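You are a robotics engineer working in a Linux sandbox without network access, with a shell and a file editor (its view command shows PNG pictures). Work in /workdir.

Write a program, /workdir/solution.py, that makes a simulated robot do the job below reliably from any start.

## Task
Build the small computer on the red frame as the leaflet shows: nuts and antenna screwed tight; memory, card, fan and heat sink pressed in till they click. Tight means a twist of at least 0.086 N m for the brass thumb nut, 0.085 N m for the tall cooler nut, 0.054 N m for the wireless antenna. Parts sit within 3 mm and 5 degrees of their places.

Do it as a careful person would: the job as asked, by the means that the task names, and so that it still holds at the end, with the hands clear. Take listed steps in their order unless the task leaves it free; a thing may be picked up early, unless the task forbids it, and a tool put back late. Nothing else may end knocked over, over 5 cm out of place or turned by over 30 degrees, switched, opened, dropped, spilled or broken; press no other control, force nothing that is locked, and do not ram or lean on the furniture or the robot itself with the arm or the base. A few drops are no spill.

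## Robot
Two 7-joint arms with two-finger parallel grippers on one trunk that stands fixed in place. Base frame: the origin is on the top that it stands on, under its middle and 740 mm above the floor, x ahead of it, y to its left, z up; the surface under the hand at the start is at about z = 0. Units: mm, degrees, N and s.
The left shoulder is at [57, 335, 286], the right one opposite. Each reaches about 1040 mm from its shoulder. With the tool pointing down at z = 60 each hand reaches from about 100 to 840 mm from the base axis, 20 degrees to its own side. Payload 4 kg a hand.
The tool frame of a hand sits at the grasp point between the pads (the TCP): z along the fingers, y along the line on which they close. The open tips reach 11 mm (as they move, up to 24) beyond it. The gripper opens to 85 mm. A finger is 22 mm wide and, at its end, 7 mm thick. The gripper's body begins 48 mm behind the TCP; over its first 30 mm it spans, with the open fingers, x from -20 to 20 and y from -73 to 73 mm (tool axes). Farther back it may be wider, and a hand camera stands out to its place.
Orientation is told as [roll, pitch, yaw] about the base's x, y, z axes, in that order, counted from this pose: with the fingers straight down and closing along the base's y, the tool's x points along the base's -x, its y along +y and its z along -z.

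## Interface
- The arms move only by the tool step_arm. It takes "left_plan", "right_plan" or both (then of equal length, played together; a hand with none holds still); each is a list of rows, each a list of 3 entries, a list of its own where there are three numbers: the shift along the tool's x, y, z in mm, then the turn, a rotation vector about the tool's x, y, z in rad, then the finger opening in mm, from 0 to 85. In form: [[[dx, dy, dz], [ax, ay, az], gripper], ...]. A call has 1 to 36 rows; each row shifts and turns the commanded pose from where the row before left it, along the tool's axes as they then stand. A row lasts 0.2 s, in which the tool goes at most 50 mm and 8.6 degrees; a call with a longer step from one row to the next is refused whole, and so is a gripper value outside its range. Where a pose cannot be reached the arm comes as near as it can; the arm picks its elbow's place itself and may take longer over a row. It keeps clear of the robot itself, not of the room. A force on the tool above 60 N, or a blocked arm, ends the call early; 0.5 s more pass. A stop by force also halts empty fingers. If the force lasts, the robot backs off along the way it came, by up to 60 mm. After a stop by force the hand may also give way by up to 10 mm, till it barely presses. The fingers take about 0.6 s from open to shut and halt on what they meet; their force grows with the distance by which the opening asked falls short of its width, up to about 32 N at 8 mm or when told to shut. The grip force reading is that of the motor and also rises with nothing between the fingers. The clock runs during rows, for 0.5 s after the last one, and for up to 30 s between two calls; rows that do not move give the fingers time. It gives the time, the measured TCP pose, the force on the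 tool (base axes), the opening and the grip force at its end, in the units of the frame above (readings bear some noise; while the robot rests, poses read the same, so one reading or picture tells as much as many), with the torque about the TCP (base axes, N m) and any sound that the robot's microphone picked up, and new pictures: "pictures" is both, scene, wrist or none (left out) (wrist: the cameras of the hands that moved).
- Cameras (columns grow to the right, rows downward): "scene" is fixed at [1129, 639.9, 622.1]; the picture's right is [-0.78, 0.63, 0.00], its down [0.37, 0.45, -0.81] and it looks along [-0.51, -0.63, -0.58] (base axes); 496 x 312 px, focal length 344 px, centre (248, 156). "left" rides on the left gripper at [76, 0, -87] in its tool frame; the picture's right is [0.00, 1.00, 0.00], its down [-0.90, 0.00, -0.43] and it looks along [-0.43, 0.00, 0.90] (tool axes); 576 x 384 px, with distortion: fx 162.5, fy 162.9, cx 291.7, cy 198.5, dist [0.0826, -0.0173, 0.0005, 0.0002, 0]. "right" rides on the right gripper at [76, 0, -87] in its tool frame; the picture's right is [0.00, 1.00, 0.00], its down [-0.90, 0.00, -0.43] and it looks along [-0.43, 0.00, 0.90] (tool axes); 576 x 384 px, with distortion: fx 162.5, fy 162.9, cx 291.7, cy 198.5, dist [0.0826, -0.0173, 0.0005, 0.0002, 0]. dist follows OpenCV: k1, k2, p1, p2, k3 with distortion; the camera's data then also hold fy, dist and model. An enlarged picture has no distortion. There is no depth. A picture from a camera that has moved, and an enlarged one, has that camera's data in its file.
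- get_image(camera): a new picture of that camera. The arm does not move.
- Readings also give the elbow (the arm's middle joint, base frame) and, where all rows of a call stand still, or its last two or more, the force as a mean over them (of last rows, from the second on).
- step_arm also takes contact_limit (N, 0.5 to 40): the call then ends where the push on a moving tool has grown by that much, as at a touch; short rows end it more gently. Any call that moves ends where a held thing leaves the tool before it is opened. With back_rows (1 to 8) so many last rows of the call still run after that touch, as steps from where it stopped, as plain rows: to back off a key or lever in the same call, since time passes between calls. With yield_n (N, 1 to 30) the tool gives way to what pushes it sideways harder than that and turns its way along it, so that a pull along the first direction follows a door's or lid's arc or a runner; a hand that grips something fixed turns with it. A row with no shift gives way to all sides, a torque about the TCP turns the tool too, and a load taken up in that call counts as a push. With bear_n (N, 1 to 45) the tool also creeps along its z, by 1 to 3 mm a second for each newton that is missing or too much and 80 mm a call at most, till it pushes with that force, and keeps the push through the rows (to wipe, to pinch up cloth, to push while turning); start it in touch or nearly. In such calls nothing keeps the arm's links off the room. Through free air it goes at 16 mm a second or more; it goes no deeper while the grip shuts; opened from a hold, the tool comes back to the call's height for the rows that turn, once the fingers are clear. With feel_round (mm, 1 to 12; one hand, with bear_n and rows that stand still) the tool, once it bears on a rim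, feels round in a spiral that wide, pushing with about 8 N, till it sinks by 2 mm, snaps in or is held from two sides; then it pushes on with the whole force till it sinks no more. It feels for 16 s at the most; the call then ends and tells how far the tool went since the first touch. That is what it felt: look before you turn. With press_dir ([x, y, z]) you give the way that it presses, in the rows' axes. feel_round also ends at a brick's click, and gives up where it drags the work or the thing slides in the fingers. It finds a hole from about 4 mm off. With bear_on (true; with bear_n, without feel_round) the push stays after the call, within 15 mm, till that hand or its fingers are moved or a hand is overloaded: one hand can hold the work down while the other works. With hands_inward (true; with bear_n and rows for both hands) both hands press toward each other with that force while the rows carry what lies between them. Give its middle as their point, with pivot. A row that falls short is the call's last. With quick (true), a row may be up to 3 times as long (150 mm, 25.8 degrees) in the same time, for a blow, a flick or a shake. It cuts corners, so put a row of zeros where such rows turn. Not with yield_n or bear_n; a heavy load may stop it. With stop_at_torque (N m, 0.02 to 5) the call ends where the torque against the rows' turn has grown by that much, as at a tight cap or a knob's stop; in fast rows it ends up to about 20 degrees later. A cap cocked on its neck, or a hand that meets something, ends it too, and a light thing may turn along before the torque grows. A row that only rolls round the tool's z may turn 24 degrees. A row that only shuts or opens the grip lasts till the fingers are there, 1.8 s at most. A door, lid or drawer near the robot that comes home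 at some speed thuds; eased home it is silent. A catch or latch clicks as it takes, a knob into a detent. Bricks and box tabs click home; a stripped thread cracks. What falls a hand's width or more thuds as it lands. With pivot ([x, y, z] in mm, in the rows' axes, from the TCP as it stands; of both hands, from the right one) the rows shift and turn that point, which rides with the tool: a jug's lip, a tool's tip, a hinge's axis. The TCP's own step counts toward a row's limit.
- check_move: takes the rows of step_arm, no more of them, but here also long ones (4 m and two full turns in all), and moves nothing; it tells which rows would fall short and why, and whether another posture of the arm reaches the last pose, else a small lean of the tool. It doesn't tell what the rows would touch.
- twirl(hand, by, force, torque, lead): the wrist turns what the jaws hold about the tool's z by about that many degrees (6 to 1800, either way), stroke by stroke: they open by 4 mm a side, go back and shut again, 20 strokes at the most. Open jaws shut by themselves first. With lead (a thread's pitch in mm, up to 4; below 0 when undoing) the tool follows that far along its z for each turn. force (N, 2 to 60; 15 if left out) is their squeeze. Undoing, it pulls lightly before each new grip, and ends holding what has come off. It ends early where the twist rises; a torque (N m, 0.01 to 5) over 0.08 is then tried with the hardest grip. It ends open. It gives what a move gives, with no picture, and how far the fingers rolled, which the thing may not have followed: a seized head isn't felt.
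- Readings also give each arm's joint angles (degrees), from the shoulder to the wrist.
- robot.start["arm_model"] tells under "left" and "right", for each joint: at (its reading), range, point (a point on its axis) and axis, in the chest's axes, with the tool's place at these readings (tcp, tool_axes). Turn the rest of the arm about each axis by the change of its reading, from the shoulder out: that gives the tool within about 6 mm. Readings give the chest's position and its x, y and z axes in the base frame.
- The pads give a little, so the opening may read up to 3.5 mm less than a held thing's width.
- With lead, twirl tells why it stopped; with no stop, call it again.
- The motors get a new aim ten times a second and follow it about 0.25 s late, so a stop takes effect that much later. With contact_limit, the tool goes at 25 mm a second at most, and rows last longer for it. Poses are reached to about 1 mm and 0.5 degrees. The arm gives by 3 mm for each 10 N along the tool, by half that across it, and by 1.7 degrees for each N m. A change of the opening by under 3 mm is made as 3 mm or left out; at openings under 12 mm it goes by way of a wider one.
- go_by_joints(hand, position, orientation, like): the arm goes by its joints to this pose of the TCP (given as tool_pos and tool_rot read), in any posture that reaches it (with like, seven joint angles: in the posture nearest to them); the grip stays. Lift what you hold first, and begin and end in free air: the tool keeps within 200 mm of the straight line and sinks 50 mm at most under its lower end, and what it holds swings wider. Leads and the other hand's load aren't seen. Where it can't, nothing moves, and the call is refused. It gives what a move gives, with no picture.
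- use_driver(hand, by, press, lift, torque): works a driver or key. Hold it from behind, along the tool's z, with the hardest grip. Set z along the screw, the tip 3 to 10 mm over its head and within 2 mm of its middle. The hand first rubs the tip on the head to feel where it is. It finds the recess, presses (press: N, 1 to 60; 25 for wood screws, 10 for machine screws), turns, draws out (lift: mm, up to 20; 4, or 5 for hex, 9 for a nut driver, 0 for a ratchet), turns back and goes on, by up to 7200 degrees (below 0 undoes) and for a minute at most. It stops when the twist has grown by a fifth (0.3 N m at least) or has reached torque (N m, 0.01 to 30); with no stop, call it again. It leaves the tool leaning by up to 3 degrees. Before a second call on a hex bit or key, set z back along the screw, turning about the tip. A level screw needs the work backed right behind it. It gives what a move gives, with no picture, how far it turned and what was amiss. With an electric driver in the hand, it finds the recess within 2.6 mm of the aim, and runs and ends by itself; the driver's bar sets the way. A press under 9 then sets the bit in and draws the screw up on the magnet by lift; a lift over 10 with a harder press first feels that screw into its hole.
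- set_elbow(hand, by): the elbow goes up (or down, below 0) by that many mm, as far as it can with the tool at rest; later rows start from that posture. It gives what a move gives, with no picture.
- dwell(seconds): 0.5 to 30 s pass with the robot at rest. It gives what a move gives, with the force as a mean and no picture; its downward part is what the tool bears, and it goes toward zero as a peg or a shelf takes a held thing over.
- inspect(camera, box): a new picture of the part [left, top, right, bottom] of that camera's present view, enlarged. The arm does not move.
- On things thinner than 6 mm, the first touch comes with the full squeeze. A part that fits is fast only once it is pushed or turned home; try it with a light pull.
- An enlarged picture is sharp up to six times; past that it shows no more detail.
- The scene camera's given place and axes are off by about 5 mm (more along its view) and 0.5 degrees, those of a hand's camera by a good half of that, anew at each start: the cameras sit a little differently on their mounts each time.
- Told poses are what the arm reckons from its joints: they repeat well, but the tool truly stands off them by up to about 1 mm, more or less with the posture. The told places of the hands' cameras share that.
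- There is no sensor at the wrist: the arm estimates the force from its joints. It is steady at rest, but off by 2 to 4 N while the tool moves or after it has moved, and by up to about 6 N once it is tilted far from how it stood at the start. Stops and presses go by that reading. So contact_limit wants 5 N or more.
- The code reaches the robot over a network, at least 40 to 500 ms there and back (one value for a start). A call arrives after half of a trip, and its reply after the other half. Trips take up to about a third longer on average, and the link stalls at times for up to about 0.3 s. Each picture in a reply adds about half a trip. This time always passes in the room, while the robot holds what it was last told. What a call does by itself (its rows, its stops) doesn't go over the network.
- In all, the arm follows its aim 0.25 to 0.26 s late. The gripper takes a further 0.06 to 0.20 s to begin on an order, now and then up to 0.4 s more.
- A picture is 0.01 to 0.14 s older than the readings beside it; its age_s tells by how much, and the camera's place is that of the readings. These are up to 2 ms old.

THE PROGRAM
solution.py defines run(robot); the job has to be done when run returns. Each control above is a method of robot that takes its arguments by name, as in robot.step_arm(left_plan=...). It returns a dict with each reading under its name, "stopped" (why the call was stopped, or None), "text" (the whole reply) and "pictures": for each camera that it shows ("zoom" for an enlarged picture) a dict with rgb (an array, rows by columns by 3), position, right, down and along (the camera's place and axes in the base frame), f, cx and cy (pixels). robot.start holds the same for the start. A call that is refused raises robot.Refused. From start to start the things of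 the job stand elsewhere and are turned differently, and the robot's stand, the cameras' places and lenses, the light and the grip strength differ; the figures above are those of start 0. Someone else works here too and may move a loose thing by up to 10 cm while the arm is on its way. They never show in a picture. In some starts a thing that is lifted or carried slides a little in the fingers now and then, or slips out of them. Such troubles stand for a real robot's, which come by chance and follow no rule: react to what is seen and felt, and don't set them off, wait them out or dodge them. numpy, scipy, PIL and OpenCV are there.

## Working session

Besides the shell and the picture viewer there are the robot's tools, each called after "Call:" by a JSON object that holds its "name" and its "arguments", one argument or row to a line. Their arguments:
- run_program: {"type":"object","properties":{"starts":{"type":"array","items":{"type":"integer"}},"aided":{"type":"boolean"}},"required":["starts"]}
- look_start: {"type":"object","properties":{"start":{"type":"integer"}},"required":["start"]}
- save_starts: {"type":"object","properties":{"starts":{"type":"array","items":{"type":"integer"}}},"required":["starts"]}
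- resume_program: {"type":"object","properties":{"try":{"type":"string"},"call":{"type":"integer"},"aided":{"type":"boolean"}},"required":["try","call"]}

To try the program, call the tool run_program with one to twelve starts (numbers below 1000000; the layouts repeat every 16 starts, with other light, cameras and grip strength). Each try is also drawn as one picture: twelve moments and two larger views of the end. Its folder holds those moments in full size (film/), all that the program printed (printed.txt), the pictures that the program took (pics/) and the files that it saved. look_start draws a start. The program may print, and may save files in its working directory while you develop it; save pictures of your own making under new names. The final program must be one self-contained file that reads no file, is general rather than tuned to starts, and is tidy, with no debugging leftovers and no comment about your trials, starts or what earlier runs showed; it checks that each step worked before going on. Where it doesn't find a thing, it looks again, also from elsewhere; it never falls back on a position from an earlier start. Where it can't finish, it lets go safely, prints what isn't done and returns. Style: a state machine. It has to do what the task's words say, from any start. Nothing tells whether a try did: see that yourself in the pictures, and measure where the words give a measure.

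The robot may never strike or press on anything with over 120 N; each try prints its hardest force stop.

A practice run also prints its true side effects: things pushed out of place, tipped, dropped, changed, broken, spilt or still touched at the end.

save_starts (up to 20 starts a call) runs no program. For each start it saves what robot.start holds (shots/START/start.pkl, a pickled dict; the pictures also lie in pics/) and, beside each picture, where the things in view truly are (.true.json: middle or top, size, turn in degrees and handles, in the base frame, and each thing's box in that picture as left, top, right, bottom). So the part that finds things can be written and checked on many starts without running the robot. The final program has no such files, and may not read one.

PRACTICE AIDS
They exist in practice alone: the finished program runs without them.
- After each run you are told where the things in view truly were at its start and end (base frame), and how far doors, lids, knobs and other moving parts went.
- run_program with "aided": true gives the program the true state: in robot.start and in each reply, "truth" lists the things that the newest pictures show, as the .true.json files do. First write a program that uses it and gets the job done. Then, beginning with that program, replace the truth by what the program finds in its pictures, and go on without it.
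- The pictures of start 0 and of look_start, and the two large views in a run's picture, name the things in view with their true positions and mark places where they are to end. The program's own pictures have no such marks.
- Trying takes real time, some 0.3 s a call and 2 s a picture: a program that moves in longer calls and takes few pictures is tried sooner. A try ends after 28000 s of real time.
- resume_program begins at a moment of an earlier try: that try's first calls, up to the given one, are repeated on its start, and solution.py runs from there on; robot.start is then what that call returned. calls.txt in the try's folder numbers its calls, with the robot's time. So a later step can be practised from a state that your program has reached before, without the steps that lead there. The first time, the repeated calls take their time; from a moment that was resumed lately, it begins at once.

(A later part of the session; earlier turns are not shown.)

```bash
cd /workdir; cat src/e_arm.py src/f_kinds.py
```

```text
# --------------------------------------------------------------------------
# The arms.
# --------------------------------------------------------------------------

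class Trouble(Exception):
    """A step didn't work out."""


class Dropped(Trouble):
    """The held thing is no longer between the fingers."""


class Arm:
    """One arm with its gripper and its camera."""

    UPPER, FORE, WRIST = 420.8, 314.4, 309.5    # shoulder to elbow, elbow to wrist, wrist to TCP
    REACH = 728.0                               # shoulder to wrist, with the elbow still a little bent
    GIVE = 0.3                                  # mm for each newton along the tool

    def __init__(self, robot, name):
        self.robot, self.name = robot, name
        self.side = 1 if name == 'left' else -1
        start = robot.start
        self.shoulder = np.add(start['chest position'], start['arm_model'][name]['point'][1])
        self.heard = []
        self.note(start)
        self.resync()
        self.asked = 85.0
        self.lens = View(start['pictures'][name])
        self.told_mount = inverse(self.pose) @ self.lens.told
        self.mount_error = np.eye(4)
        self.rest_pose = self.posed((430, 470 * self.side, 330), -Z, -70 * self.side)

    # -- readings

    def note(self, reply):
        position, angles = reply[self.name + '_tool_pos'], reply[self.name + '_tool_rot']
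        self.pose = shift(position)
        self.pose[:3, :3] = Rotation.from_euler('xyz', angles, degrees=True).as_matrix() @ DOWNWARD[:3, :3]
        self.opening = reply[self.name + '_grip_width']
        self.force = np.array(reply[self.name + '_force'])
        self.roll = self.side * reply[self.name + '_joint angles'][6]
        self.time, self.said = reply['time'], reply['text']
        self.heard += re.findall(r'heard: (.*)', self.said)

    def resync(self):
        self.aim, self.samples = self.pose, 1

    # -- reach

    def limbs(self, poses):
        """Where the elbow, held up, and the wrist are."""
        wrist = poses[..., :3, 3] - self.WRIST * poses[..., :3, 2]
        stretch = np.linalg.norm(wrist - self.shoulder, axis=-1, keepdims=True)
        way = (wrist - self.shoulder) / stretch
        along = np.minimum((stretch ** 2 + self.FORE ** 2 - self.UPPER ** 2) / (2 * stretch), self.FORE)
        return wrist - along * way + np.sqrt(np.maximum(self.FORE ** 2 - along ** 2, 0)) * unit(Z - way[..., 2:] * way), wrist

    def posture(self, poses):
        """The wrist's distance from the shoulder and the angles of its three joints; at a roll of 0 the camera is outermost."""
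        elbow, wrist = self.limbs(poses)
        forearm, axis = unit(wrist - elbow), poses[..., :3, 2]
        hinge = unit(np.cross(forearm, axis))
        return (np.linalg.norm(wrist - self.shoulder, axis=-1), angle_about(forearm, unit(np.cross(Z, wrist - self.shoulder)), hinge),
                angle_between(forearm, axis), angle_about(axis, hinge, -poses[..., :3, 1]))

    def effort(self, poses, lift=0.0):
        """How awkward these poses are; infinite where the arm can't take them or rise from them by the lift."""
        stretch, twist, bend, roll = self.posture(raised(poses, lift))
        elbow, wrist = self.limbs(poses)
        able = ((stretch > 330) & (stretch <= self.REACH) & (np.abs(twist) < 110) & (bend > 18) & (bend < 110) & (np.abs(roll) < 150)
                & (self.side * wrist[..., 1] > -290) & (self.side * poses[..., 1, 3] > -380))
        excess = [(stretch - 700) / 40, (np.abs(roll) - 100) / 50, (40 - bend) / 25, (np.abs(twist) - 70) / 40]
        return np.where(able, (np.maximum(excess, 0) ** 2).sum(0), np.inf)

    def posed(self, position, axis, roll):
        pose = axes_pose(position, np.cross(axis, np.subtract(position, self.shoulder)), axis)
        return pose @ turn(Z, roll - self.posture(pose)[3])

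    def within_reach(self, pose, limit=REACH - 2):
        """The pose, leaning outward about the TCP as far as is needed to reach it."""
        hinge = unit(np.cross(pose[:3, 3] - self.shoulder, Z))
        leaning = np.array([nudged(pose, np.r_[0, 0, 0, lean * hinge]) for lean in np.arange(0, 50, 0.5)])
        return leaning[np.argmin(np.maximum(self.posture(leaning)[0], limit))]

    def sweep(self, start, end):
        """Poses from start to end, along which the hand rolls the way that its last joint allows."""
        first, last = self.posture(start)[3], self.posture(end)[3]
        first -= 360 * round((first - self.roll) / 360)
        count = 1 + int(max(abs(last - first) / 16, apart(start, end)[0] / 45))
        poses = []
        for share in np.arange(1, count) / count:
            between = start + share * (end - start)
            poses.append(self.within_reach(self.posed(between[:3, 3], unit(between[:3, 2]), first + share * (last - first))))
        return poses + [end]

    # -- moves

    def rows(self, poses, step):
        rows, here = [], self.aim
        for goal in poses:
            distance, angle = apart(here, goal)
            count = max(1, int(np.ceil(max(distance / step, angle / 8.4))))
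            stride = gap(here, goal) / count
            for _ in range(count):
                axes = here[:3, :3].T
                rows.append([(axes @ stride[:3]).tolist(), np.radians(axes @ stride[3:]).tolist(), self.asked])
                here = nudged(here, stride)
        return rows

    def rest_rows(self, count):
        return [[[0, 0, 0], [0, 0, 0], self.asked]] * count

    def roll_rows(self, degrees, advance=0.0):
        count = max(1, int(np.ceil(abs(degrees) / 23.5)))
        return [[[0, 0, advance / count], [0, 0, np.radians(degrees / count)], self.asked]] * count

    def play(self, rows, **options):
        """Runs rows; returns why they were cut short, or None."""
        for first in range(0, len(rows), 36):
            reply = self.robot.step_arm(**{self.name + '_plan': rows[first:first + 36]}, **options)
            self.note(reply)
            if reply['stopped']:
                self.resync()
                if 'left the tool' in reply['stopped']:
                    raise Dropped('it slipped out of the fingers')
                return reply['stopped']
        return None

    def move(self, *poses, step=46.0, rest=0, **options):
        """Goes through the poses in straight lines; returns why it was cut short, or None."""
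        stopped = self.play(self.rows(poses, step) + self.rest_rows(rest), **options)
        distance, angle = apart(self.pose, poses[-1])
        if stopped or distance > 3 or angle > 2:
            self.resync()
        else:
            # The rows count from the commanded pose, which the readings show only to within the joints' play.
            self.samples = min(self.samples + 1, 3)
            self.aim = nudged(poses[-1], gap(poses[-1], self.pose) / self.samples)
        return stopped

    def go(self, *poses, **options):
        """A move through free air, which has to arrive."""
        stopped = self.move(*poses, **options)
        if not stopped and 3 < apart(self.pose, poses[-1])[0] < 30:
            stopped = self.move(poses[-1], step=15, rest=2)
        distance, angle = apart(self.pose, poses[-1])
        if stopped or distance > 6 or angle > 4:
            raise Trouble(f'the {self.name} arm did not arrive ({stopped or "out of reach"})')

    def creep(self, goal):
        """Goes slowly till it arrives or touches something; returns the way that is left."""
        for limit in (7, 10):
            if not self.move(goal, step=4.5, contact_limit=limit) or apart(self.pose, goal)[0] < 1.5:
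                break
        return apart(self.pose, goal)[0]

    def bear(self, force, rows=8, **options):
        """Presses straight down."""
        stopped = self.play(self.rest_rows(rows), bear_n=force, press_dir=(-self.pose[2, :3]).tolist(), **options)
        self.resync()
        if not stopped:
            self.aim = raised(self.pose, -self.GIVE * force)

    def ease(self):
        """Takes the push off."""
        self.move(self.pose, step=3)

    def grip(self, opening):
        self.asked = float(np.clip(opening, 0, 85))
        self.play(self.rest_rows(3))

    def twirl(self, **options):
        reply = self.robot.twirl(hand=self.name, **options)
        self.note(reply)
        self.resync()
        self.asked = min(self.opening, 85.0)
        return reply['stopped']

    def unwind(self):
        """Goes by the joints to a plain posture, elbow up, at the arm's own side."""
        goal = self.posed((450, 400 * self.side, 320), -Z, 90 * self.side)
        angles = Rotation.from_matrix(goal[:3, :3] @ DOWNWARD[:3, :3]).as_euler('xyz', degrees=True)
        like = [-self.side * heading(goal[:3, 3] - self.shoulder), 10, 0, 90, 0, 80, 90]
        try:
            self.note(self.robot.go_by_joints(hand=self.name, position=goal[:3, 3].tolist(), orientation=angles.tolist(), like=like))
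            self.resync()
        except self.robot.Refused:
            self.go(*self.sweep(self.aim, goal))

    # -- pictures

    def view_of(self, picture):
        view = View(picture, self.mount_error, opening=self.opening)
        view.tool = view.told @ inverse(self.told_mount)
        return view

    def look(self, box):
        return self.view_of(self.robot.inspect(camera=self.name, box=[round(v) for v in box])['pictures']['zoom'])

    def look_at(self, points, margin=10.0):
        """An enlarged picture that takes in these points."""
        camera = self.pose @ self.told_mount @ self.mount_error
        pixels = self.lens.project(np.atleast_2d(points), camera)
        size = np.array([self.lens.width, self.lens.height])
        spare = margin * self.lens.focal[0] / np.linalg.norm(np.mean(np.atleast_2d(points), 0) - camera[:3, 3])
        low, high = np.clip(pixels.min(0) - spare, 0, size), np.clip(pixels.max(0) + spare, 0, size)
        half = size * np.clip(((high - low) / size).max(), 1 / 6, 0.8) / 2
        middle = np.clip((low + high) / 2, half, size - half)
        return self.look([*(middle - half), *(middle + half)])


# --------------------------------------------------------------------------
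# The parts, the ways to hold them, and the leaflet's steps.
# --------------------------------------------------------------------------

UPRIGHT = np.eye(4)
ON_SIDES = (turn(X, 90), turn(X, -90), turn(Y, 90), turn(Y, -90))
UPSIDE_DOWN = turn(X, 180)


@dataclass
class Grips:
    """Poses of the tool in a part's frame, with the widths that they span and how poor a hold each gives."""
    poses: np.ndarray
    widths: np.ndarray
    costs: np.ndarray

    def __getitem__(self, chosen):
        chosen = np.atleast_1d(chosen)
        return Grips(self.poses[chosen], self.widths[chosen], self.costs[chosen])

    def __len__(self):
        return len(self.poses)


def slack(width, extra=8.0):
    """The opening with which the fingers pass by a part of this width."""
    return float(np.clip(width + extra, 14, 85))


@dataclass
class Pinch:
    """Two opposite faces of a box on a part, and places between them for the finger tips."""
    axis: int
    box: tuple
    tips: tuple
    step: float = 5.0

    def grips(self, shape):
        low, high = np.transpose(self.box)
        closing, width = np.eye(3)[self.axis], high[self.axis] - low[self.axis]
        first = np.eye(3)[(self.axis + 1) % 3]
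        tips = list(self.tips)
        tips.insert(self.axis, [(low + high)[self.axis] / 2])
        poses = np.array([axes_pose(tip, closing, carry(turn(closing, angle), first)) @ shift(0, 0, -tip_reach(width))
                          for tip in itertools.product(*tips) for angle in np.arange(0, 360, self.step)])

        size = np.delete(high - low, self.axis)
        counts = np.insert(np.clip(size // 1.5, 8, 40).astype(int), self.axis, 1)
        face = list(itertools.product(*(np.linspace(a, b, 2 * count + 1)[1::2] for a, b, count in zip(low, high, counts))))
        x, _, z = np.moveaxis(carry(inverse(poses), face), -1, 0)
        covered = (np.abs(x) < 11) & (np.abs(z - tip_reach(width) + 19) < 18.2)
        share = np.minimum(covered.mean(1) * size.prod() / min(0.8 * size.prod(), 15 * min(size.min(), 18)), 1)
        poses, share = poses[share > 0.45], share[share > 0.45]

        hand = np.vstack([points for points, _ in hand_skin(width + 1, width + 1)])
        free = ~within(carry(poses, hand), shape.solids)
        free &= ~within(carry(inverse(poses), shape.points[::3]), hand_solids(slack(width))[6:], 3)
        poses, share = poses[free], share[free]
        costs = 5 * (1 - share) ** 2 + np.abs(carry(inverse(poses), shape.middle)[:, 0]) / 25
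        return np.concatenate([poses, poses @ turn(Z, 180)]), np.full(2 * len(poses), width), np.tile(costs, 2)


@dataclass(eq=False)
class Kind:
    name: str
    shape: Shape
    turns: int                          # in so many places round its z it looks the same; 0: in all
    pinches: tuple
    rests: tuple = (UPRIGHT,)           # the stances in which it stays where it is put down
    levels: tuple = (MAT_TOP / 2,)      # about how high its foot may be at the start
    holder: Shape = None                # what it stands in or on at the start

    @cached_property
    def grips(self):
        return Grips(*(np.concatenate(column) for column in zip(*(pinch.grips(self.shape) for pinch in self.pinches))))

    @property
    def stances(self):
        """All the ways in which it can lie."""
        sides = {0: ON_SIDES[:1], 1: ON_SIDES, 2: ON_SIDES[::2], 4: ON_SIDES[:1]}[self.turns]
        return (UPRIGHT, UPSIDE_DOWN) + sides

    def twins(self, pose, count=24):
        """The poses that can't be told from this one."""
        if self.turns:
            return np.array([pose @ turn(Z, 360 * k / self.turns) for k in range(self.turns)])
        return np.array([pose @ turn(Z, heading(pose[2]) + 360 * k / count) for k in range(count)])

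    def offset(self, pose, place):
        """How far a pose is from a place: sideways, upward, and in degrees."""
        step = carry(inverse(place), carry(pose, self.shape.middle * (1, 1, 0))) - self.shape.middle * (1, 1, 0)
        angle = min(apart(twin, place)[1] for twin in self.twins(pose)) if self.turns else angle_between(pose[:3, 2], place[:3, 2])
        return np.linalg.norm(step[:2]), step[2], angle


def barrel(radius, zs, tips):
    """The pinch across a round part."""
    return Pinch(1, ((-1, 1), (-radius, radius), zs), (np.arange(-4.5, 5, 1.5), tips))


LYING = (UPRIGHT, turn(Y, 90))
MOTHERBOARD = Kind('motherboard', BOARD, 1, (
    Pinch(1, (span(-2.5, 74), span(-74, 22), (1.6, 31.4)), ((0,), (11,))),), levels=(26,), holder=holder_shape(160, 130, 20, -20))
THUMB_NUT = Kind('brass thumb nut', thumb_nut_shape(), 0, (barrel(7.4, (4, 16), (3.5, 5, 6.5, 8, 9.5)),), LYING, (0, MAT_TOP))
HEAT_SINK = Kind('heat sink', heat_sink_shape(), 2, tuple(
    Pinch(axis, ((-11, 11), (-11, 11), (0, 17)), ((-6, -3, 0, 3, 6), (3, 5, 7, 9, 11))) for axis in (0, 1)))
PROCESSOR = Kind('processor', processor_shape(), 1, tuple(
    Pinch(axis, ((-half, half), (-half, half), zs), ((0,), tips))
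    for axis in (0, 1) for half, zs, tips in ((17.5, (1.4, 6), (1.5, 2.5)), (20, (0, 1.4), (-3, 4)))),
    levels=(MAT_TOP / 2, 16), holder=holder_shape(30, 30, 10, -10))
COOLER = Kind('cooler', cooler_shape(), 2, (
    Pinch(1, ((-27, 27), (-27, 27), (0, 26)), ((-12, 0, 12), (6, 10, 14, 18))),
    Pinch(2, ((-27, 27), (-27, 27), (0, 26)), ((0,), (-10, 10)), 15)))
TALL_NUT = Kind('tall cooler nut', tall_nut_shape(), 0, (barrel(7, (20.3, 36), (12, 17, 22, 24.5, 27)),), LYING)
FAN = Kind('fan', fan_shape(), 4, (
    Pinch(1, ((-25, 25), (-25, 25), (0, 15)), ((-8, 0, 8), (2, 4, 6, 7.5, 9, 11, 13))),
    Pinch(2, ((-25, 25), (-25, 25), (0, 15)), ((-8, 8), (-14, 14)), 15)))
MEMORY = Kind('memory module', memory_shape(), 1, (
    Pinch(1, ((-66.5, 66.5), (-3.3, 3.3), (6, 37.2)), ((-15, 0, 15), (20, 23, 26))),
    Pinch(2, ((-64, 64), (-3, 3), (0, 37.2)), ((-45, -30, 0, 30, 45), (-2.5, 0, 2.5)))),
    ON_SIDES[:2], holder=holder_shape(143, 13, 12))
ANTENNA = Kind('antenna', antenna_shape(), 0, (barrel(6, (0, 31), (8, 12, 16, 20)),), LYING)
CARD = Kind('graphics card', card_shape(), 1, (
    Pinch(0, ((-8, 8), (-66, 66), (8, 60.7)), ((-12, 0, 12), (38, 44))),
    Pinch(2, ((-8, -2), (-41, 41), (0, 64)), ((-6, -3, 0, 4), (-32, 0, 32)))), ON_SIDES[2:])
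DRIVE = Kind('drive', drive_shape(), 2, (
    Pinch(0, ((-3.3, 3.3), (-34.7, 34.7), (0, 99.8)), ((0,), (74, 80))),
    Pinch(1, ((-3.3, 3.3), (-34.7, 34.7), (0, 99.8)), ((-2.8, 0, 2.8), (30, 50, 74, 80)))),
    ON_SIDES[2:3], holder=holder_shape(15, 77, 14))
SUPPLY = Kind('power supply', supply_shape(), 2, (
    Pinch(1, ((-49.6, 49.6), (-27, 27), (0, 39.6)), ((-20, 0, 20), (12, 18, 26))),
    Pinch(2, ((-49.6, 49.6), (-27, 27), (0, 39.6)), ((-20, 0, 20), (-8, 8)), 15)))

# The big ones come first: what has been found is left out of the search for the rest.
KINDS = (MOTHERBOARD, SUPPLY, CARD, DRIVE, MEMORY, COOLER, FAN, PROCESSOR, HEAT_SINK, THUMB_NUT, TALL_NUT, ANTENNA)


@dataclass
class Thread:
    pitch: float
    torque: float       # asked of the wrist, somewhat over what counts as tight
    width: float        # where the fingers turn it
    tips: float         # how far over its seat the finger tips stay
    top: float          # where the stretch that they touch ends


@dataclass
class Step:
    kind: Kind
    host: Kind          # the part that takes it; None for the frame
    seat: tuple         # its place on the host
    mouth: float        # how far over its seat it first meets the host
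    rest: float = 0.0   # how far over its seat it stays before it is pressed or screwed home
    press_at: tuple = None
    thread: Thread = None


STEPS = (
    Step(MOTHERBOARD, None, (0, 0, BOARD_SEAT), 11.5),
    *(Step(THUMB_NUT, None, (x, y, BOARD_SEAT + 1.6), 9.5, 4.3, thread=Thread(0.7, 0.12, 14.8, 7.5, 16)) for x, y in POSTS[:2]),
    Step(HEAT_SINK, MOTHERBOARD, (36.2, -40, 1.9), 4.5, 1.0, press_at=(0, 0, 17)),
    Step(PROCESSOR, MOTHERBOARD, (-25, -5, 4.6), 3.0),
    Step(COOLER, MOTHERBOARD, (-25, -5, 10.5), 17.0),
    *(Step(TALL_NUT, MOTHERBOARD, (x, -5, 12.8), 13.5, 4.9, thread=Thread(0.7, 0.12, 14, 25.5, 36)) for x in (15, -65)),
    Step(FAN, COOLER, (0, 0, 22.0), 4.5, 1.0, press_at=(0, 0, 15)),
    *(Step(MEMORY, MOTHERBOARD, (-12.9, y, 2.0), 7.0, 2.5, press_at=(0, 0, 37.2)) for y in (45.9, 69.9)),
    Step(ANTENNA, MOTHERBOARD, (-30.3, -74.6, 31.6), 8.0, 3.7, thread=Thread(1.3, 0.082, 12, 14, 31)),
    Step(CARD, MOTHERBOARD, (67, -10, 2.0), 7.5, 1.2, press_at=(-5, 0, 64)),
    *(Step(DRIVE, None, (x, 147.6, PLATE_TOP), 22.0) for x in (81.8, 41.9)),
    Step(SUPPLY, None, (-40.1, 147.7, PLATE_TOP), 8.0),
)
```

```bash
cd /workdir; cat src/g_plan.py src_old/f_setup.py; cat ds.py m5.py t4.py t6.py build.sh
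```

```text
# --------------------------------------------------------------------------
# What stands where on the bench, and how a part gets to its seat.
# --------------------------------------------------------------------------

@dataclass(eq=False)
class Thing:
    shape: Shape
    pose: np.ndarray
    kind: Kind = None

    @property
    def middle(self):
        return carry(self.pose, self.shape.middle)

    @property
    def corners(self):
        return carry(self.pose, box_corners(self.shape.bounds))


@dataclass
class Bench:
    frame: Thing = None
    mat: Thing = None
    fixtures: list = field(default_factory=list)
    loose: list = field(default_factory=list)
    mounted: list = field(default_factory=list)

    def things(self, *without):
        return [thing for thing in [self.frame, *self.fixtures, *self.loose, *self.mounted] if thing and thing not in without]

    def hiding(self, *without):
        """The things as the cameras' code takes them."""
        return [(thing.shape, thing.pose) for thing in self.things(*without)]

    def host(self, step):
        return next(thing for thing in [self.frame, *self.mounted] if thing.kind is step.host)

    def seat(self, step):
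        host = self.host(step).pose
        return shift(carry(host, step.seat)) @ turn(Z, heading(host[:3, 0]))

    def missing(self, kind):
        return sum(step.kind is kind for step in STEPS) - sum(thing.kind is kind for thing in self.things())

    def relief(self, *without):
        return Relief(self.things(*without) + [self.mat] * bool(self.mat))


class Relief:
    """How high things stand over each square millimetre of the table."""

    CORNER, SIZE = np.array([50, -700]), (1400, 1000)

    def __init__(self, things):
        self.maps = {0: np.zeros(self.SIZE, np.float32)}
        boxes = [carry(thing.pose, box_corners(box)) for thing in things for box in thing.shape.solids]
        for corners in sorted(boxes, key=lambda corners: corners[:, 2].max()):
            outline = cv2.convexHull(((corners[:, :2] - self.CORNER) * 16).round().astype(np.int32))
            cv2.fillConvexPoly(self.maps[0], outline, float(max(corners[:, 2].max(), 0)), shift=4)

    def heights(self, points, radius=0):
        """The greatest height within the radius of each point."""
        radius = round(radius)
        if radius not in self.maps:
            shape = cv2.MORPH_ELLIPSE if radius < 10 else cv2.MORPH_RECT
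            self.maps[radius] = cv2.dilate(self.maps[0], cv2.getStructuringElement(shape, (2 * radius + 1,) * 2))
        columns, rows = ((points[..., k] - self.CORNER[k] + 0.5).astype(int).clip(0, self.SIZE[1 - k] - 1) for k in range(2))
        return self.maps[radius][rows, columns]

    def headroom(self, poses, groups, margin=0.0):
        """For each pose, how far its groups of points stay over all that is within the margin of them."""
        room = np.full(len(poses), np.inf)
        for first in range(0, len(poses), 1000):
            part = slice(first, first + 1000)
            for points, radius in groups:
                placed = carry(poses[part], points)
                over = placed[..., 2] - self.heights(placed, radius + margin)
                room[part] = np.minimum(room[part], over.min(1) - (radius - 1.2) / 2)
        return room

    def passes(self, arm, poses):
        """Whether the upper arm and the forearm stay clear."""
        elbow, wrist = arm.limbs(poses)
        points = np.array([a + share * (b - a) for a, b in ((arm.shoulder, elbow), (elbow, wrist)) for share in (0.35, 0.55, 0.75, 1)])
        return (points[..., 2] - self.heights(points, 40)).min(0) > 50


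@dataclass
class Leg:
    """Where a held part goes next: to its seat, to a rest on the bench, or into the other hand."""
    end: str
    pose: np.ndarray
    grip: Grips = None


class Planner:
    """Weighs the ways of getting one part to its seat: in one go, by way of the bench, or from hand to hand."""

    DETOUR = 4.0
    MEETING = np.array([520.0, 0.0, 220.0])

    def __init__(self, bench, arms, part, step):
        self.bench, self.arms, self.part, self.step = bench, arms, part, step
        self.kind, self.grips = part.kind, part.kind.grips
        self.relief = bench.relief(part)
        self.memo = {}

    def strain(self, arm, poses, grips, lift, most_lean=65.0, most_slant=38.0):
        """The cost of each grip at each pose of the part; infinite where the arm can't reach or the hand has no room."""
        leans = np.degrees(np.arccos(np.clip(-poses[:, 2, :3] @ grips.poses[:, :3, 2].T, -1, 1)))
        slants = np.degrees(np.arcsin(np.abs(poses[:, 2, :3] @ grips.poses[:, :3, 1].T).clip(0, 1)))
        table = np.full(leans.shape, np.inf)
        for width in np.unique(grips.widths):
            tips = carry(grips.poses, [(x, 0, tip_reach(width)) for x in (-11, 11)])
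            lowest = (tips @ poses[:, 2, :3].T).min(1).T + poses[:, 2, 3, None]
            floor = self.relief.heights(poses[:, :3, 3], 0).clip(0, MAT_TOP)[:, None] - MAT_TOP * (slants > 2)
            rows, columns = np.nonzero((leans <= most_lean) & (slants <= most_slant) & (grips.widths == width) & (lowest > floor - MAT_TOP))
            tools = poses[rows] @ grips.poses[columns]
            costs = arm.effort(tools, lift) + (leans[rows, columns] / 25) ** 2 + (slants[rows, columns] / 15) ** 2
            able = np.isfinite(costs)
            hand = hand_skin(slack(width), width)
            able[able] = self.relief.passes(arm, tools[able])
            for group in hand[::-1]:
                able[able] = self.relief.headroom(tools[able], [group]) > 0.2
            costs[able] += np.clip((1.5 - self.relief.headroom(tools[able], hand, 2)) / 1.5, 0, 1.3)
            table[rows[able], columns[able]] = costs[able]
        return table

    # -- the three ends of a leg

    def to_seat(self, arm, grips):
        seats = self.kind.twins(raised(self.bench.seat(self.step), self.step.rest * bool(self.step.thread)))
        most_lean = 16.0 if self.step.thread else 36.0
        table = self.strain(arm, seats, grips, self.step.mouth + 6, most_lean)
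        if self.step.thread or self.step.press_at:
            # A push or a twist has to pass through the middle of the part.
            centre = np.array(self.step.press_at or (0, 0, 0))
            table += np.linalg.norm((carry(grips.poses, (0, 0, 20)) - centre)[:, :2], axis=1) / 12
        return table, seats

    @cached_property
    def rests(self):
        """Poses in which the part could be put down, each with its twins, at a few open and level places."""
        shape, mat = self.kind.shape, self.bench.mat
        spots = carry(mat.pose, [(x, y, 0) for x in range(-245, 150, 15) for y in range(-410, 420, 15)])
        reach = np.linalg.norm(np.ptp(shape.bounds, axis=0)[:2]) / 2 + 6
        levels = self.relief.heights(spots)
        around = spots[:, None] + circle(reach, 0, 16)
        level = (levels <= MAT_TOP) & (self.relief.heights(spots, 0.75 * reach) == levels) & (self.relief.heights(around) == levels[:, None]).all(1)
        crowding = sum(np.clip(self.relief.heights(spots[:, None] + circle(radius, 0, 24), 8) - 0.4 * radius, 0, 25).mean(1)
                       for radius in (25, 45, 70, 100, 140))
        distance = np.min([np.linalg.norm((spots - arm.shoulder)[:, :2], axis=1) for arm in self.arms], 0)
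        merit = np.where(level, -crowding - np.abs(distance - 540) / 40 - np.linalg.norm(spots - self.part.middle, axis=1) / 100
                         - 2 * (levels < MAT_TOP), -np.inf)
        poses = []
        for _ in range(5):
            best = merit.argmax()
            for stance in self.kind.rests * int(np.isfinite(merit[best])):
                whole = 360 / (self.kind.turns or 360) if stance is UPRIGHT else 360
                for yaw in np.arange(0, whole, 30):
                    pose = turn(Z, yaw) @ stance
                    poses.append(self.kind.twins(shape.rested(shift(spots[best] - carry(pose, shape.middle)) @ pose, levels[best]), 12))
            merit[np.linalg.norm(spots - spots[best], axis=1) < 110] = -np.inf
        return np.array(poses).reshape(-1, self.kind.turns or 12, 4, 4)

    def to_rests(self, arm, grips):
        if grips is self.grips and (arm, 'rests') in self.memo:
            return self.memo[arm, 'rests']
        table = self.strain(arm, self.rests.reshape(-1, 4, 4), grips, 15, most_slant=8).reshape(*self.rests.shape[:2], len(grips))
        if grips is self.grips:
            self.memo[arm, 'rests'] = table
        return table

    def meetings(self, giver, given, taken):
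        """For each pair of grips, the cost of passing the part on and the pose in which it is passed."""
        taker = self.other(giver)
        first, second = np.broadcast_arrays(given.poses[:, None], taken.poses[None])
        apart_axis = unit(second[..., :3, 2] - first[..., :3, 2] + 1e-6) * giver.side
        ahead = first[..., :3, 2] + second[..., :3, 2] + 1e-3 * first[..., :3, 0]
        ahead = unit(ahead - dot(ahead, apart_axis)[..., None] * apart_axis)
        upright = np.tile(np.eye(4), (*ahead.shape[:2], 1, 1))
        upright[..., :3, :3] = np.stack([np.cross(apart_axis, -ahead), apart_axis, -ahead], -2)
        upright[..., :3, 3] = -(upright[..., :3, :3] @ (first + second)[..., :3, 3:])[..., 0] / 2
        poses = np.array([shift(self.MEETING) @ turn(Y, -pitch) @ upright for pitch in (0, 20, 40, 60, 80)])
        costs = giver.effort(poses @ first) + taker.effort(poses @ second)
        costs[:, angle_between(first[..., :3, 2], second[..., :3, 2]) < 75] = np.inf
        poses, costs = np.take_along_axis(poses, costs.argmin(0)[None, ..., None, None], 0)[0], costs.min(0)
        for row, (pose, width) in enumerate(zip(given.poses, given.widths)):
            for other in np.unique(taken.widths):
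                chosen = np.flatnonzero(np.isfinite(costs[row]) & (taken.widths == other))
                points = np.vstack([skin(boxes, 11) for boxes in finger_solids(slack(other), other)] + [skin(PALM, 16), skin(CUFF, 32)])
                points, boxes = carry(inverse(pose) @ taken.poses[chosen], points), hand_solids(slack(width, 12))
                costs[row, chosen] += np.where(within(points, boxes, 6), np.inf, 1.5 * within(points, boxes, 14))
        return costs, poses

    def other(self, arm):
        return self.arms[1 - self.arms.index(arm)]

    # -- whole ways

    def holding(self, arm, legs):
        """The cost of getting to the seat in so many legs from each of the part's grips."""
        if (arm, legs) not in self.memo:
            self.memo[arm, legs] = self.grips.costs + self.onward(arm, self.grips, legs)[0]
        return self.memo[arm, legs]

    def onward(self, arm, grips, legs):
        """The same for any grips, and a function that gives the next leg for one of them."""
        table, seats = self.to_seat(arm, grips)
        options = [(table, lambda row: Leg('seat', seats[row]))]
        if legs > 1 and len(self.rests):
            again = np.min([(self.to_rests(hand, self.grips) + self.holding(hand, legs - 1)).min((1, 2)) for hand in self.arms], 0)
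            rested = (self.to_rests(arm, grips) + again[:, None, None] + self.DETOUR).reshape(-1, len(grips))
            options.append((rested, lambda row: Leg('rest', self.rests.reshape(-1, 4, 4)[row])))
        if legs > 1 and self.kind.shape.radius > 22:
            value = self.holding(self.other(arm), legs - 1)
            takers, givers = self.shortlist(value), np.arange(len(grips))
            if grips is self.grips:
                givers = self.shortlist(np.minimum(self.from_here(arm)[0].min(0), self.to_rests(arm, grips).min((0, 1), initial=np.inf)) + grips.costs)
            passed = np.full((len(takers), len(grips)), np.inf)
            if len(takers) and len(givers):
                costs, poses = self.meetings(arm, grips[givers], self.grips[takers])
                passed[:, givers] = (costs + value[takers] + self.DETOUR).T
                options.append((passed, lambda row: Leg('pass', poses[0, row], self.grips[takers[row]])))

        def first_leg():
            table, leg = min(options, key=lambda option: option[0].min())
            return leg(table[:, 0].argmin())

        return np.min([table.min(0) for table, _ in options], 0), first_leg

    def shortlist(self, costs, count=40):
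        """The cheapest grips that are unlike each other."""
        poses, kept = self.grips.poses, []
        free = np.isfinite(costs)
        for best in np.argsort(costs):
            if free[best] and len(kept) < count:
                kept.append(best)
                free &= (np.linalg.norm(poses[:, :3, 3] - poses[best, :3, 3], axis=1) > 9) | ((poses * poses[best])[:, :3, :3].sum((1, 2)) < 2.96)
        return np.array(kept, int)

    def from_here(self, arm):
        if (arm, 'here') not in self.memo:
            twins = self.kind.twins(self.part.pose)
            self.memo[arm, 'here'] = self.strain(arm, twins, self.grips, 16), twins
        return self.memo[arm, 'here']

    def pick(self, preferred):
        """The arm that is to pick the part up, the twin of the part's pose that its grip refers to, and that grip."""
        for legs in (1, 2, 3, 4):
            tables = [self.from_here(arm)[0] + self.holding(arm, legs) + 0.7 * (arm is not preferred) for arm in self.arms]
            best = int(np.argmin([table.min() for table in tables]))
            if tables[best].min() < self.DETOUR * (legs + 1) + 2 * (legs - 1) or (legs == 4 and np.isfinite(tables[best].min())):
                twin, grip = np.unravel_index(tables[best].argmin(), tables[best].shape)
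                return self.arms[best], self.from_here(self.arms[best])[1][twin], self.grips[grip]
            if not any(np.isfinite(self.from_here(arm)[0]).any() for arm in self.arms):
                break
        raise Trouble('there is no way to take it to its place')

    def next_leg(self, arm, grip):
        for legs in (1, 2, 3, 4):
            costs, first_leg = self.onward(arm, grip, legs)
            if costs[0] < self.DETOUR * (legs + 1) + 2 * (legs - 1) or (legs == 4 and np.isfinite(costs[0])):
                return first_leg()
        raise Trouble('it cannot be put anywhere as it is held')


# --------------------------------------------------------------------------
# Finding the frame, and where the hands' cameras truly sit.
# --------------------------------------------------------------------------

def blobs(view, tint, level, smallest):
    """Middles (on that level) and areas in mm2 of the patches of one colour, the largest first."""
    count, _, stats, middles = cv2.connectedComponentsWithStats((view.tint(tint) > 0.5).astype(np.uint8))
    points = view.on_level(middles[1:], level)
    found = [(point, pixels / view.scale(point) ** 2) for point, pixels in zip(points, stats[1:, cv2.CC_STAT_AREA])]
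    return sorted((item for item in found if item[1] >= smallest), key=lambda item: -item[1])


def spot_frame(views):
    """The frame's rough pose from wide pictures, or None."""
    best, best_score = None, 0.45
    for view in views:
        for point, _ in blobs(view, 'red', PLATE_TOP, 12000)[:2]:
            poses = [shift(*point[:2], 0) @ turn(Z, yaw) @ shift(*-FRAME.middle[:2], 0) for yaw in range(0, 360, 10)]
            pose, score = search(FRAME, poses, views, 60, 12)
            if score > best_score:
                best, best_score = pose, score
    return best


def calibrate(arm, frame, views, pad_views):
    """Fits the camera's mounting to the frame, seen from several sides, and to the finger pads."""
    whole = [frame @ shift(FRAME.middle) @ turn(Z, yaw) @ shift(-FRAME.middle)
             for yaw in (-8, -4, 0, 4, 8, 172, 176, 180, 184, 188)]
    frame = search(FRAME, whole, views[:1], 20, 4, heights=range(-20, 21, 5))[0]
    frame = fit(FRAME, frame, views[:1], (9, 9, 9, 0.5, 0.5, 3), reaches=(6, 5, 4, 3, 2, 1.5))[0]
    closer = frame[2, 3] / -views[0].told[2, 2]
    frame = shift(closer * views[0].told[:3, 2]) @ frame
    frame = shift(*frame[:2, 3], 0) @ turn(Z, heading(frame[:3, 0]))
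    error, support = shift(0, 0, closer), 0.0
    for with_pads, height, reaches in ((False, 0.1, (7, 6, 5, 4, 3, 2, 1.5, 1)), (True, 1.0, (1.5, 1.2, 1, 0.7, 0.5, 0.4))):
        sightings = [Sighting(FRAME, view, lambda x, view=view: (nudged(frame, x[6:]), view.told @ nudged(error, x)))
                     for view in views]
        sightings += [Sighting(pads_shape(view.opening), view, lambda x, view=view: (view.tool, view.told @ nudged(error, x)),
                               fingers=False) for view in pad_views if with_pads]
        x, support = adjust(sightings, (3, 3, 3, 0.4, 0.4, 0.4, 5, 5, height, 0.1, 0.1, 1), reaches)
        error, frame = nudged(error, x), nudged(frame, x[6:])
    return error, frame, support
import glob,pickle,json,time,sys
for f in sorted(glob.glob('/workdir/src/*.py')): exec(compile(open(f).read(),f,'exec'))
from PIL import Image
np.set_printoptions(precision=2,suppress=True,linewidth=170)
def revive(d,mount=None):
    v=View.__new__(View); v.__dict__.update(d); v.smooth=cv2.GaussianBlur(v.rgb.astype(np.float32),(0,0),0.8); v.maps={}
    if mount is not None: v.pose=v.told@mount
    return v
SETS={int(f.split('start')[1].split('/')[0]):f for f in sorted(glob.glob('/workdir/runs/*/C.pkl'))}
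def load(s): return pickle.load(open(SETS[s],'rb'))
def truth(s):
    out={}
    for f in glob.glob(f'/workdir/shots/{s%16}/pics/*.true.json'):
        for t in json.load(open(f))['things']: out[(t['name'],tuple(t['centre']))]=t
    out.update(load(s)['truth']); return list(out.values())
def overlay(view,items,sc=2,fingers=True,col=(255,0,255)):
    im=cv2.resize(view.rgb,None,fx=sc,fy=sc,interpolation=cv2.INTER_CUBIC)
    for sh,T in items:
        _,px,_=visible_edges(sh,T,view,(),fingers)
        for u,v in (px+.5)*sc-.5: cv2.circle(im,(int(u*16),int(v*16)),12,col,-1,cv2.LINE_AA,4)
    return im
def sheet(ims,cols,out='/workdir/v/a.png'):
    h=max(i.shape[0] for i in ims);w=max(i.shape[1] for i in ims);W=np.zeros((h*((len(ims)+cols-1)//cols),w*cols,3),np.uint8)
    for k,i in enumerate(ims): W[h*(k//cols):h*(k//cols)+i.shape[0],w*(k%cols):w*(k%cols)+i.shape[1]]=i
    Image.fromarray(W).save(out)
def G(T): return gap(np.eye(4),T)
def joint_measure(build,par,free,groups,sigT,reaches=(1.5,1.2,1,.8,.6,.5,.4,.4),fingers=True,sigp=1.5,quiet=False):
    """groups: list of (T,[views]) or (T,[views],others); shared shape parameters"""
    par=dict(par); Ts=[g[0] for g in groups]; n=len(free); N=n+6*len(groups)
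    sig=np.array([sigp]*n+list(sigT)*len(groups),float); acc=np.zeros(N)
    for reach in reaches:
        sh=build(par); alt=[build({**par,k:par[k]+1e-3}) for k in free]; J=[];M=[];W=[];L=[]
        for gi,g in enumerate(groups):
            T=Ts[gi]
            for v in g[1]:
                eye=carry(inverse(T),v.eye); P,Tn=sh.edges(eye); pl=carry(T,P)
                keep=v.sees(pl,g[2] if len(g)>2 else (),fingers)&~piercing(T,sh.solids,pl,v.eye)
                if keep.sum()<4: continue
                px=v.project(pl[keep]); al=unit(v.project(carry(T,P[keep]+.1*Tn[keep]))-px); nn=al[:,::-1]*(1,-1)
                lim=max(1.5,reach*v.scale(pl[keep].mean(0))); m,w=match_edges(v,px,nn,lim)
                j=np.zeros((keep.sum(),N))
                for a in range(6): j[:,n+6*gi+a]=((v.project(carry(nudged(T,np.eye(6)[a]*1e-3),P[keep]))-px)*nn).sum(1)/1e-3
                for a,s in enumerate(alt):
                    Q=s.edges(eye)[0]
                    if len(Q)==len(P): j[:,a]=((v.project(carry(T,Q[keep]))-px)*nn).sum(1)/1e-3
                J.append(j);M.append(m);W.append(w**2);L.append(np.full(len(m),lim))
        J,M,W,L=map(np.concatenate,(J,M,W,L)); st=np.zeros(N); pr=acc.copy(); pr[:n]=0
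        for _ in range(6):
            tr=.3*W/(1+((M-J@st)/(.4*L))**2)**2
            st=np.linalg.solve(J.T@(J*tr[:,None])+np.diag(sig**-2),J.T@(tr*M)-pr/sig**2)
        acc+=st
        for k,d in zip(free,st): par[k]+=d
        Ts=[nudged(T,st[n+6*i:n+6*i+6]) for i,T in enumerate(Ts)]
    if not quiet: print('support %.2f'%np.mean((abs(M)<.8*L)&(W>.15)),{k:round(float(par[k]),2) for k in free})
    return par,Ts
from ds import *
import os
def calib_all():
    res=pickle.load(open('calres2.pkl','rb')) if os.path.exists('calres2.pkl') else {}
    for s in SETS:
        for n in('left','right'):
            if (s,n) not in res:
                C=load(s); res[s,n]=calibrate(None,C['frame'],[revive(d) for d in C[n]['cal']],[revive(C[n]['pads'])])[:2]; pickle.dump(res,open('calres2.pkl','wb'))
    return res
CAL=calib_all()
def closes(name,starts=(4,5,15,16),test=lambda t:True):
    out={}
    for s in starts:
        for n,t,d in load(s)['close']:
            if name in t['name'] and test(t): out.setdefault((s,tuple(t['centre'])),(t,[]))[1].append(revive(d,CAL[s,n][0]))
    return list(out.values())
def groups(name,sh,**k):
    G_=[]
    for t,vs in closes(name,test=lambda t:t['tilt']<2,**k):
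        T=shift(*t['centre'][:2],t['foot_top_z'][0])@turn(Z,t['yaw']-90)
        G_.append((fit(sh,T,vs,(2,2,.3,.1,.1,1),reaches=(3,2,1.5,1))[0],vs))
    return G_
def show(build,par,Ts,G_,ks=(0,1)):
    return [overlay(v,[(build(par),Ts[k])],1,col=(0,255,0)) for k in ks for v in G_[k][1]]
if __name__=='__main__':
    ims=[]
    def run(name,build,par,free,ks=(0,),**k):
        G_=groups(name,build(par),**k); print(name,len(G_),end=' ')
        par,Ts=joint_measure(build,par,free,G_,[2,2,.5,.1,.1,1]); ims.extend(show(build,par,Ts,G_,ks)); print('   z',[round(T[2,3],1) for T in Ts])
    def nut(p):
        s=Shape(1.0); s.rod(0,0,(4,p['h']),p['r']); s.ring(np.array([0,0,p['h']]),p['i']); return s
    run('thumb',nut,dict(h=16,r=7.4,i=2.2),['r','i'])
    def tall(p):
        s=Shape(1.0); s.rod(0,0,(p['k'],p['h']-1),p['r'],rims=(0,)); s.rod(0,0,(0,p['k']),p['b'],rims=(0,)); s.ring(np.array([0,0,p['h']]),p['t']); return s
    run('tall',tall,dict(h=37,r=6.8,k=22,b=5.8,t=6.2),['r','k','b','t','h'])
    def ant(p):
        s=Shape(1.0); s.rod(0,0,(0,p['k']),p['r']); s.ring(np.array([0,0,p['b']]),p['r']); s.rod(0,0,(p['k'],p['h']),p['t'],rims=(1,)); return s
    run('antenna',ant,dict(k=32,r=6,b=10,h=56,t=4.7),['k','r','b','h','t'])
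    def cpu(p):
        s=Shape(1.5)
        for a,c,z0,z1 in((p['a'],p['c'],0,p['z']),(p['l'],p['d'],p['z'],p['h'])):
            s.solid((-a,a),(c-a,a),(z0,z1)); s.solid((-a,a-c),(-a,a),(z0,z1))
            for z in(z0,z1): s.outline([(-a,-a,z),(a-c,-a,z),(a,c-a,z),(a,a,z),(-a,a,z)])
        return s
    run('processor',cpu,dict(a=20,c=5,z=1.6,l=18,d=4.5,h=6),['a','c','z','l','d','h'])
    def fan(p):
        s=Shape(1.5); s.box(span(0,p['w']),span(0,p['w']),(0,p['h'])); s.ring(np.array([0,0,p['h']]),p['r']); return s
    run('fan',fan,dict(w=50,h=15,r=23.5),['w','h','r'])
    def sink(p):
        s=Shape(1.5); s.box(span(0,p['w']),span(0,p['v']),(0,p['h'])); return s
    run('sink',sink,dict(w=22,v=22,h=17),['w','v','h'])
    def psu(p):
        s=Shape(2); s.box(span(0,p['w']),span(0,p['v']),(0,p['h'])); return s
    run('power',psu,dict(w=99,v=53,h=39.3),['w','v','h'])
    def mem(p):
        s=Shape(2); s.box(span(0,p['w']),span(0,p['v']),(10,p['h']),foot=False); s.line((p['o'],-3,p['h']),(p['o'],3,p['h'])); return s
    run('memory',mem,dict(w=133,v=6.5,h=38,o=53.8),['w','v','h','o'])
    def drive(p):
        s=Shape(2); s.box(span(0,p['w']),span(0,p['v']),(12,p['h']),foot=False); return s
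    run('drive',drive,dict(w=7,v=70,h=100),['w','v','h'])
    def cooler(p):
        s=Shape(1.5); s.box(span(0,p['w']),span(0,p['v']),(3,p['h']),foot=False); s.square(span(0,p['i']),span(0,p['i']),p['h'])
        s.box(span(0,p['t']),span(0,p['u']),(0,p['z']),foot=False)
        for x in(-p['x'],p['x']): s.ring(np.array([x,0,p['z']]),p['r'])
        return s
    run('cooler block',cooler,dict(w=54,v=54,h=26,i=50.8,t=93.7,u=17.7,z=2.5,x=40,r=2.77),list('wvhituzxr'))
    sheet([cv2.resize(i,None,fx=.8,fy=.8,interpolation=cv2.INTER_AREA) for i in ims],4)
from m8 import *
UP=np.eye(4); SH['leaf']=leaflet_shape(); SH['holder']=holder_shape(30.5,114,7.3)
K={'leaf':([turn(Y,60)],(0,),1,1),'mother':([UP],(26,),1,1),'power':([UP],(3,),2,1),'card':([UP,turn(Y,90),turn(Y,-90)],(3,),1,1),'drive':([UP,turn(Y,90)],(3,),2,2),'memory':([UP,turn(X,90),turn(X,-90)],(3,),1,2),
'cooler block':([UP],(3,),2,1),'fan':([UP],(3,),4,1),'processor':([UP],(3,16),1,1),'holder':([UP],(6,),2,1),'antenna':([UP,turn(X,90)],(3,),360,1),'tall':([UP,turn(X,90)],(3,),360,2),'sink':([UP],(3,),4,1),'thumb':([UP,turn(X,90)],(0,6),360,2)}
for s in [int(a) for a in sys.argv[1:]] or sorted(SETS):
    C=load(s); vs=[revive(d,CAL[s,n][0]) for n in('left','right') for d in C[n]['sv']]; f=CAL[s,'left'][1]; tr=truth(s)
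    tr+=[dict(name='leaf',centre=f[:3,3]+(-339,-25,128)),dict(name='holder',centre=f[:3,3]+(-155,-10,9.6))]
    known=[(FRAME,f)]; region=((f[0,3]-262,f[0,3]+175),(f[1,3]-400,f[1,3]+520)); line=[]; t0=time.time()
    for k,(st,lv,turns,cnt) in K.items():
        sh=SH[k]; t1=time.time()
        if k=='leaf':
            L=Likeness(sh,vs+[revive(d,CAL[s,n][0]) for n in('left','right') for d in C[n]['cal']],known)
            P=np.array([shift(f[0,3]+x,f[1,3]+y,0)@turn(Z,a)@turn(Y,60) for x in range(-400,-170,15) for y in range(-300,300,15) for a in range(-20,21,5)])
            P,sc=climb(L,distinct(P,L(P,10,2),sh,30,2,2),np.array([10,10,.1,.1,3,3]),np.geomspace(10,2,6))
        else: P,sc=sweep_views(Likeness(sh,vs,known),st,region,lv,turns)
        got=[]
        for T,c in zip(P,sc):
            m=carry(T,sh.middle)
            if all(np.linalg.norm(m-g[0])>max(sh.radius*.5,14) for g in got): got.append((m,c,T))
        txt=''
        for i,(m,c,T) in enumerate(got[:cnt+1]):
            d=min(np.linalg.norm(m-t['centre']) for t in tr if k in t['name'])
            if i<cnt:
                known.append((sh,T)); txt+=' %.2f/%.0f%s'%(c,d,'!!%s'%(m-f[:3,3]).round() if d>8 else '')
                if k=='drive': known.append((holder_shape(15,77,14),T))
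                if k=='memory': known.append((holder_shape(143,13,12),T))
            else: txt+=' (%.2f)'%c
        line.append(k[:4]+txt)
    print(s,'%.0fs'%(time.time()-t0),'|'.join(line),flush=True)
from ds import *
class Rb: pass
NAMES={MOTHERBOARD:'mother',SUPPLY:'power',CARD:'card',DRIVE:'drive',MEMORY:'memory',COOLER:'cooler block',FAN:'fan',PROCESSOR:'processor',HEAT_SINK:'sink',THUMB_NUT:'thumb',TALL_NUT:'tall',ANTENNA:'antenna'}
def arms_of(s):
    r=Rb(); r.start=pickle.load(open(f'shots/{s%16}/start.pkl','rb')); return [Arm(r,'left'),Arm(r,'right')]
if __name__=='__main__':
    for k in KINDS:
        t=time.time(); g=k.grips; print(k.name,len(g),np.unique(g.widths,return_counts=True),'%.1fs'%(time.time()-t))
    for a in arms_of(0): print(a.posture(a.pose),a.roll)
    for s in SETS:
        C=load(s)
        for n,T,j in C.get('log',[])[::9]:
            a=arms_of(s)[n=='right']; print(np.round(a.posture(T)),j[4:],a.side)
        if C.get('log'): break
#!/bin/sh
cd /workdir; cat src/*.py $1 > solution.py; python3 -m py_compile solution.py
```

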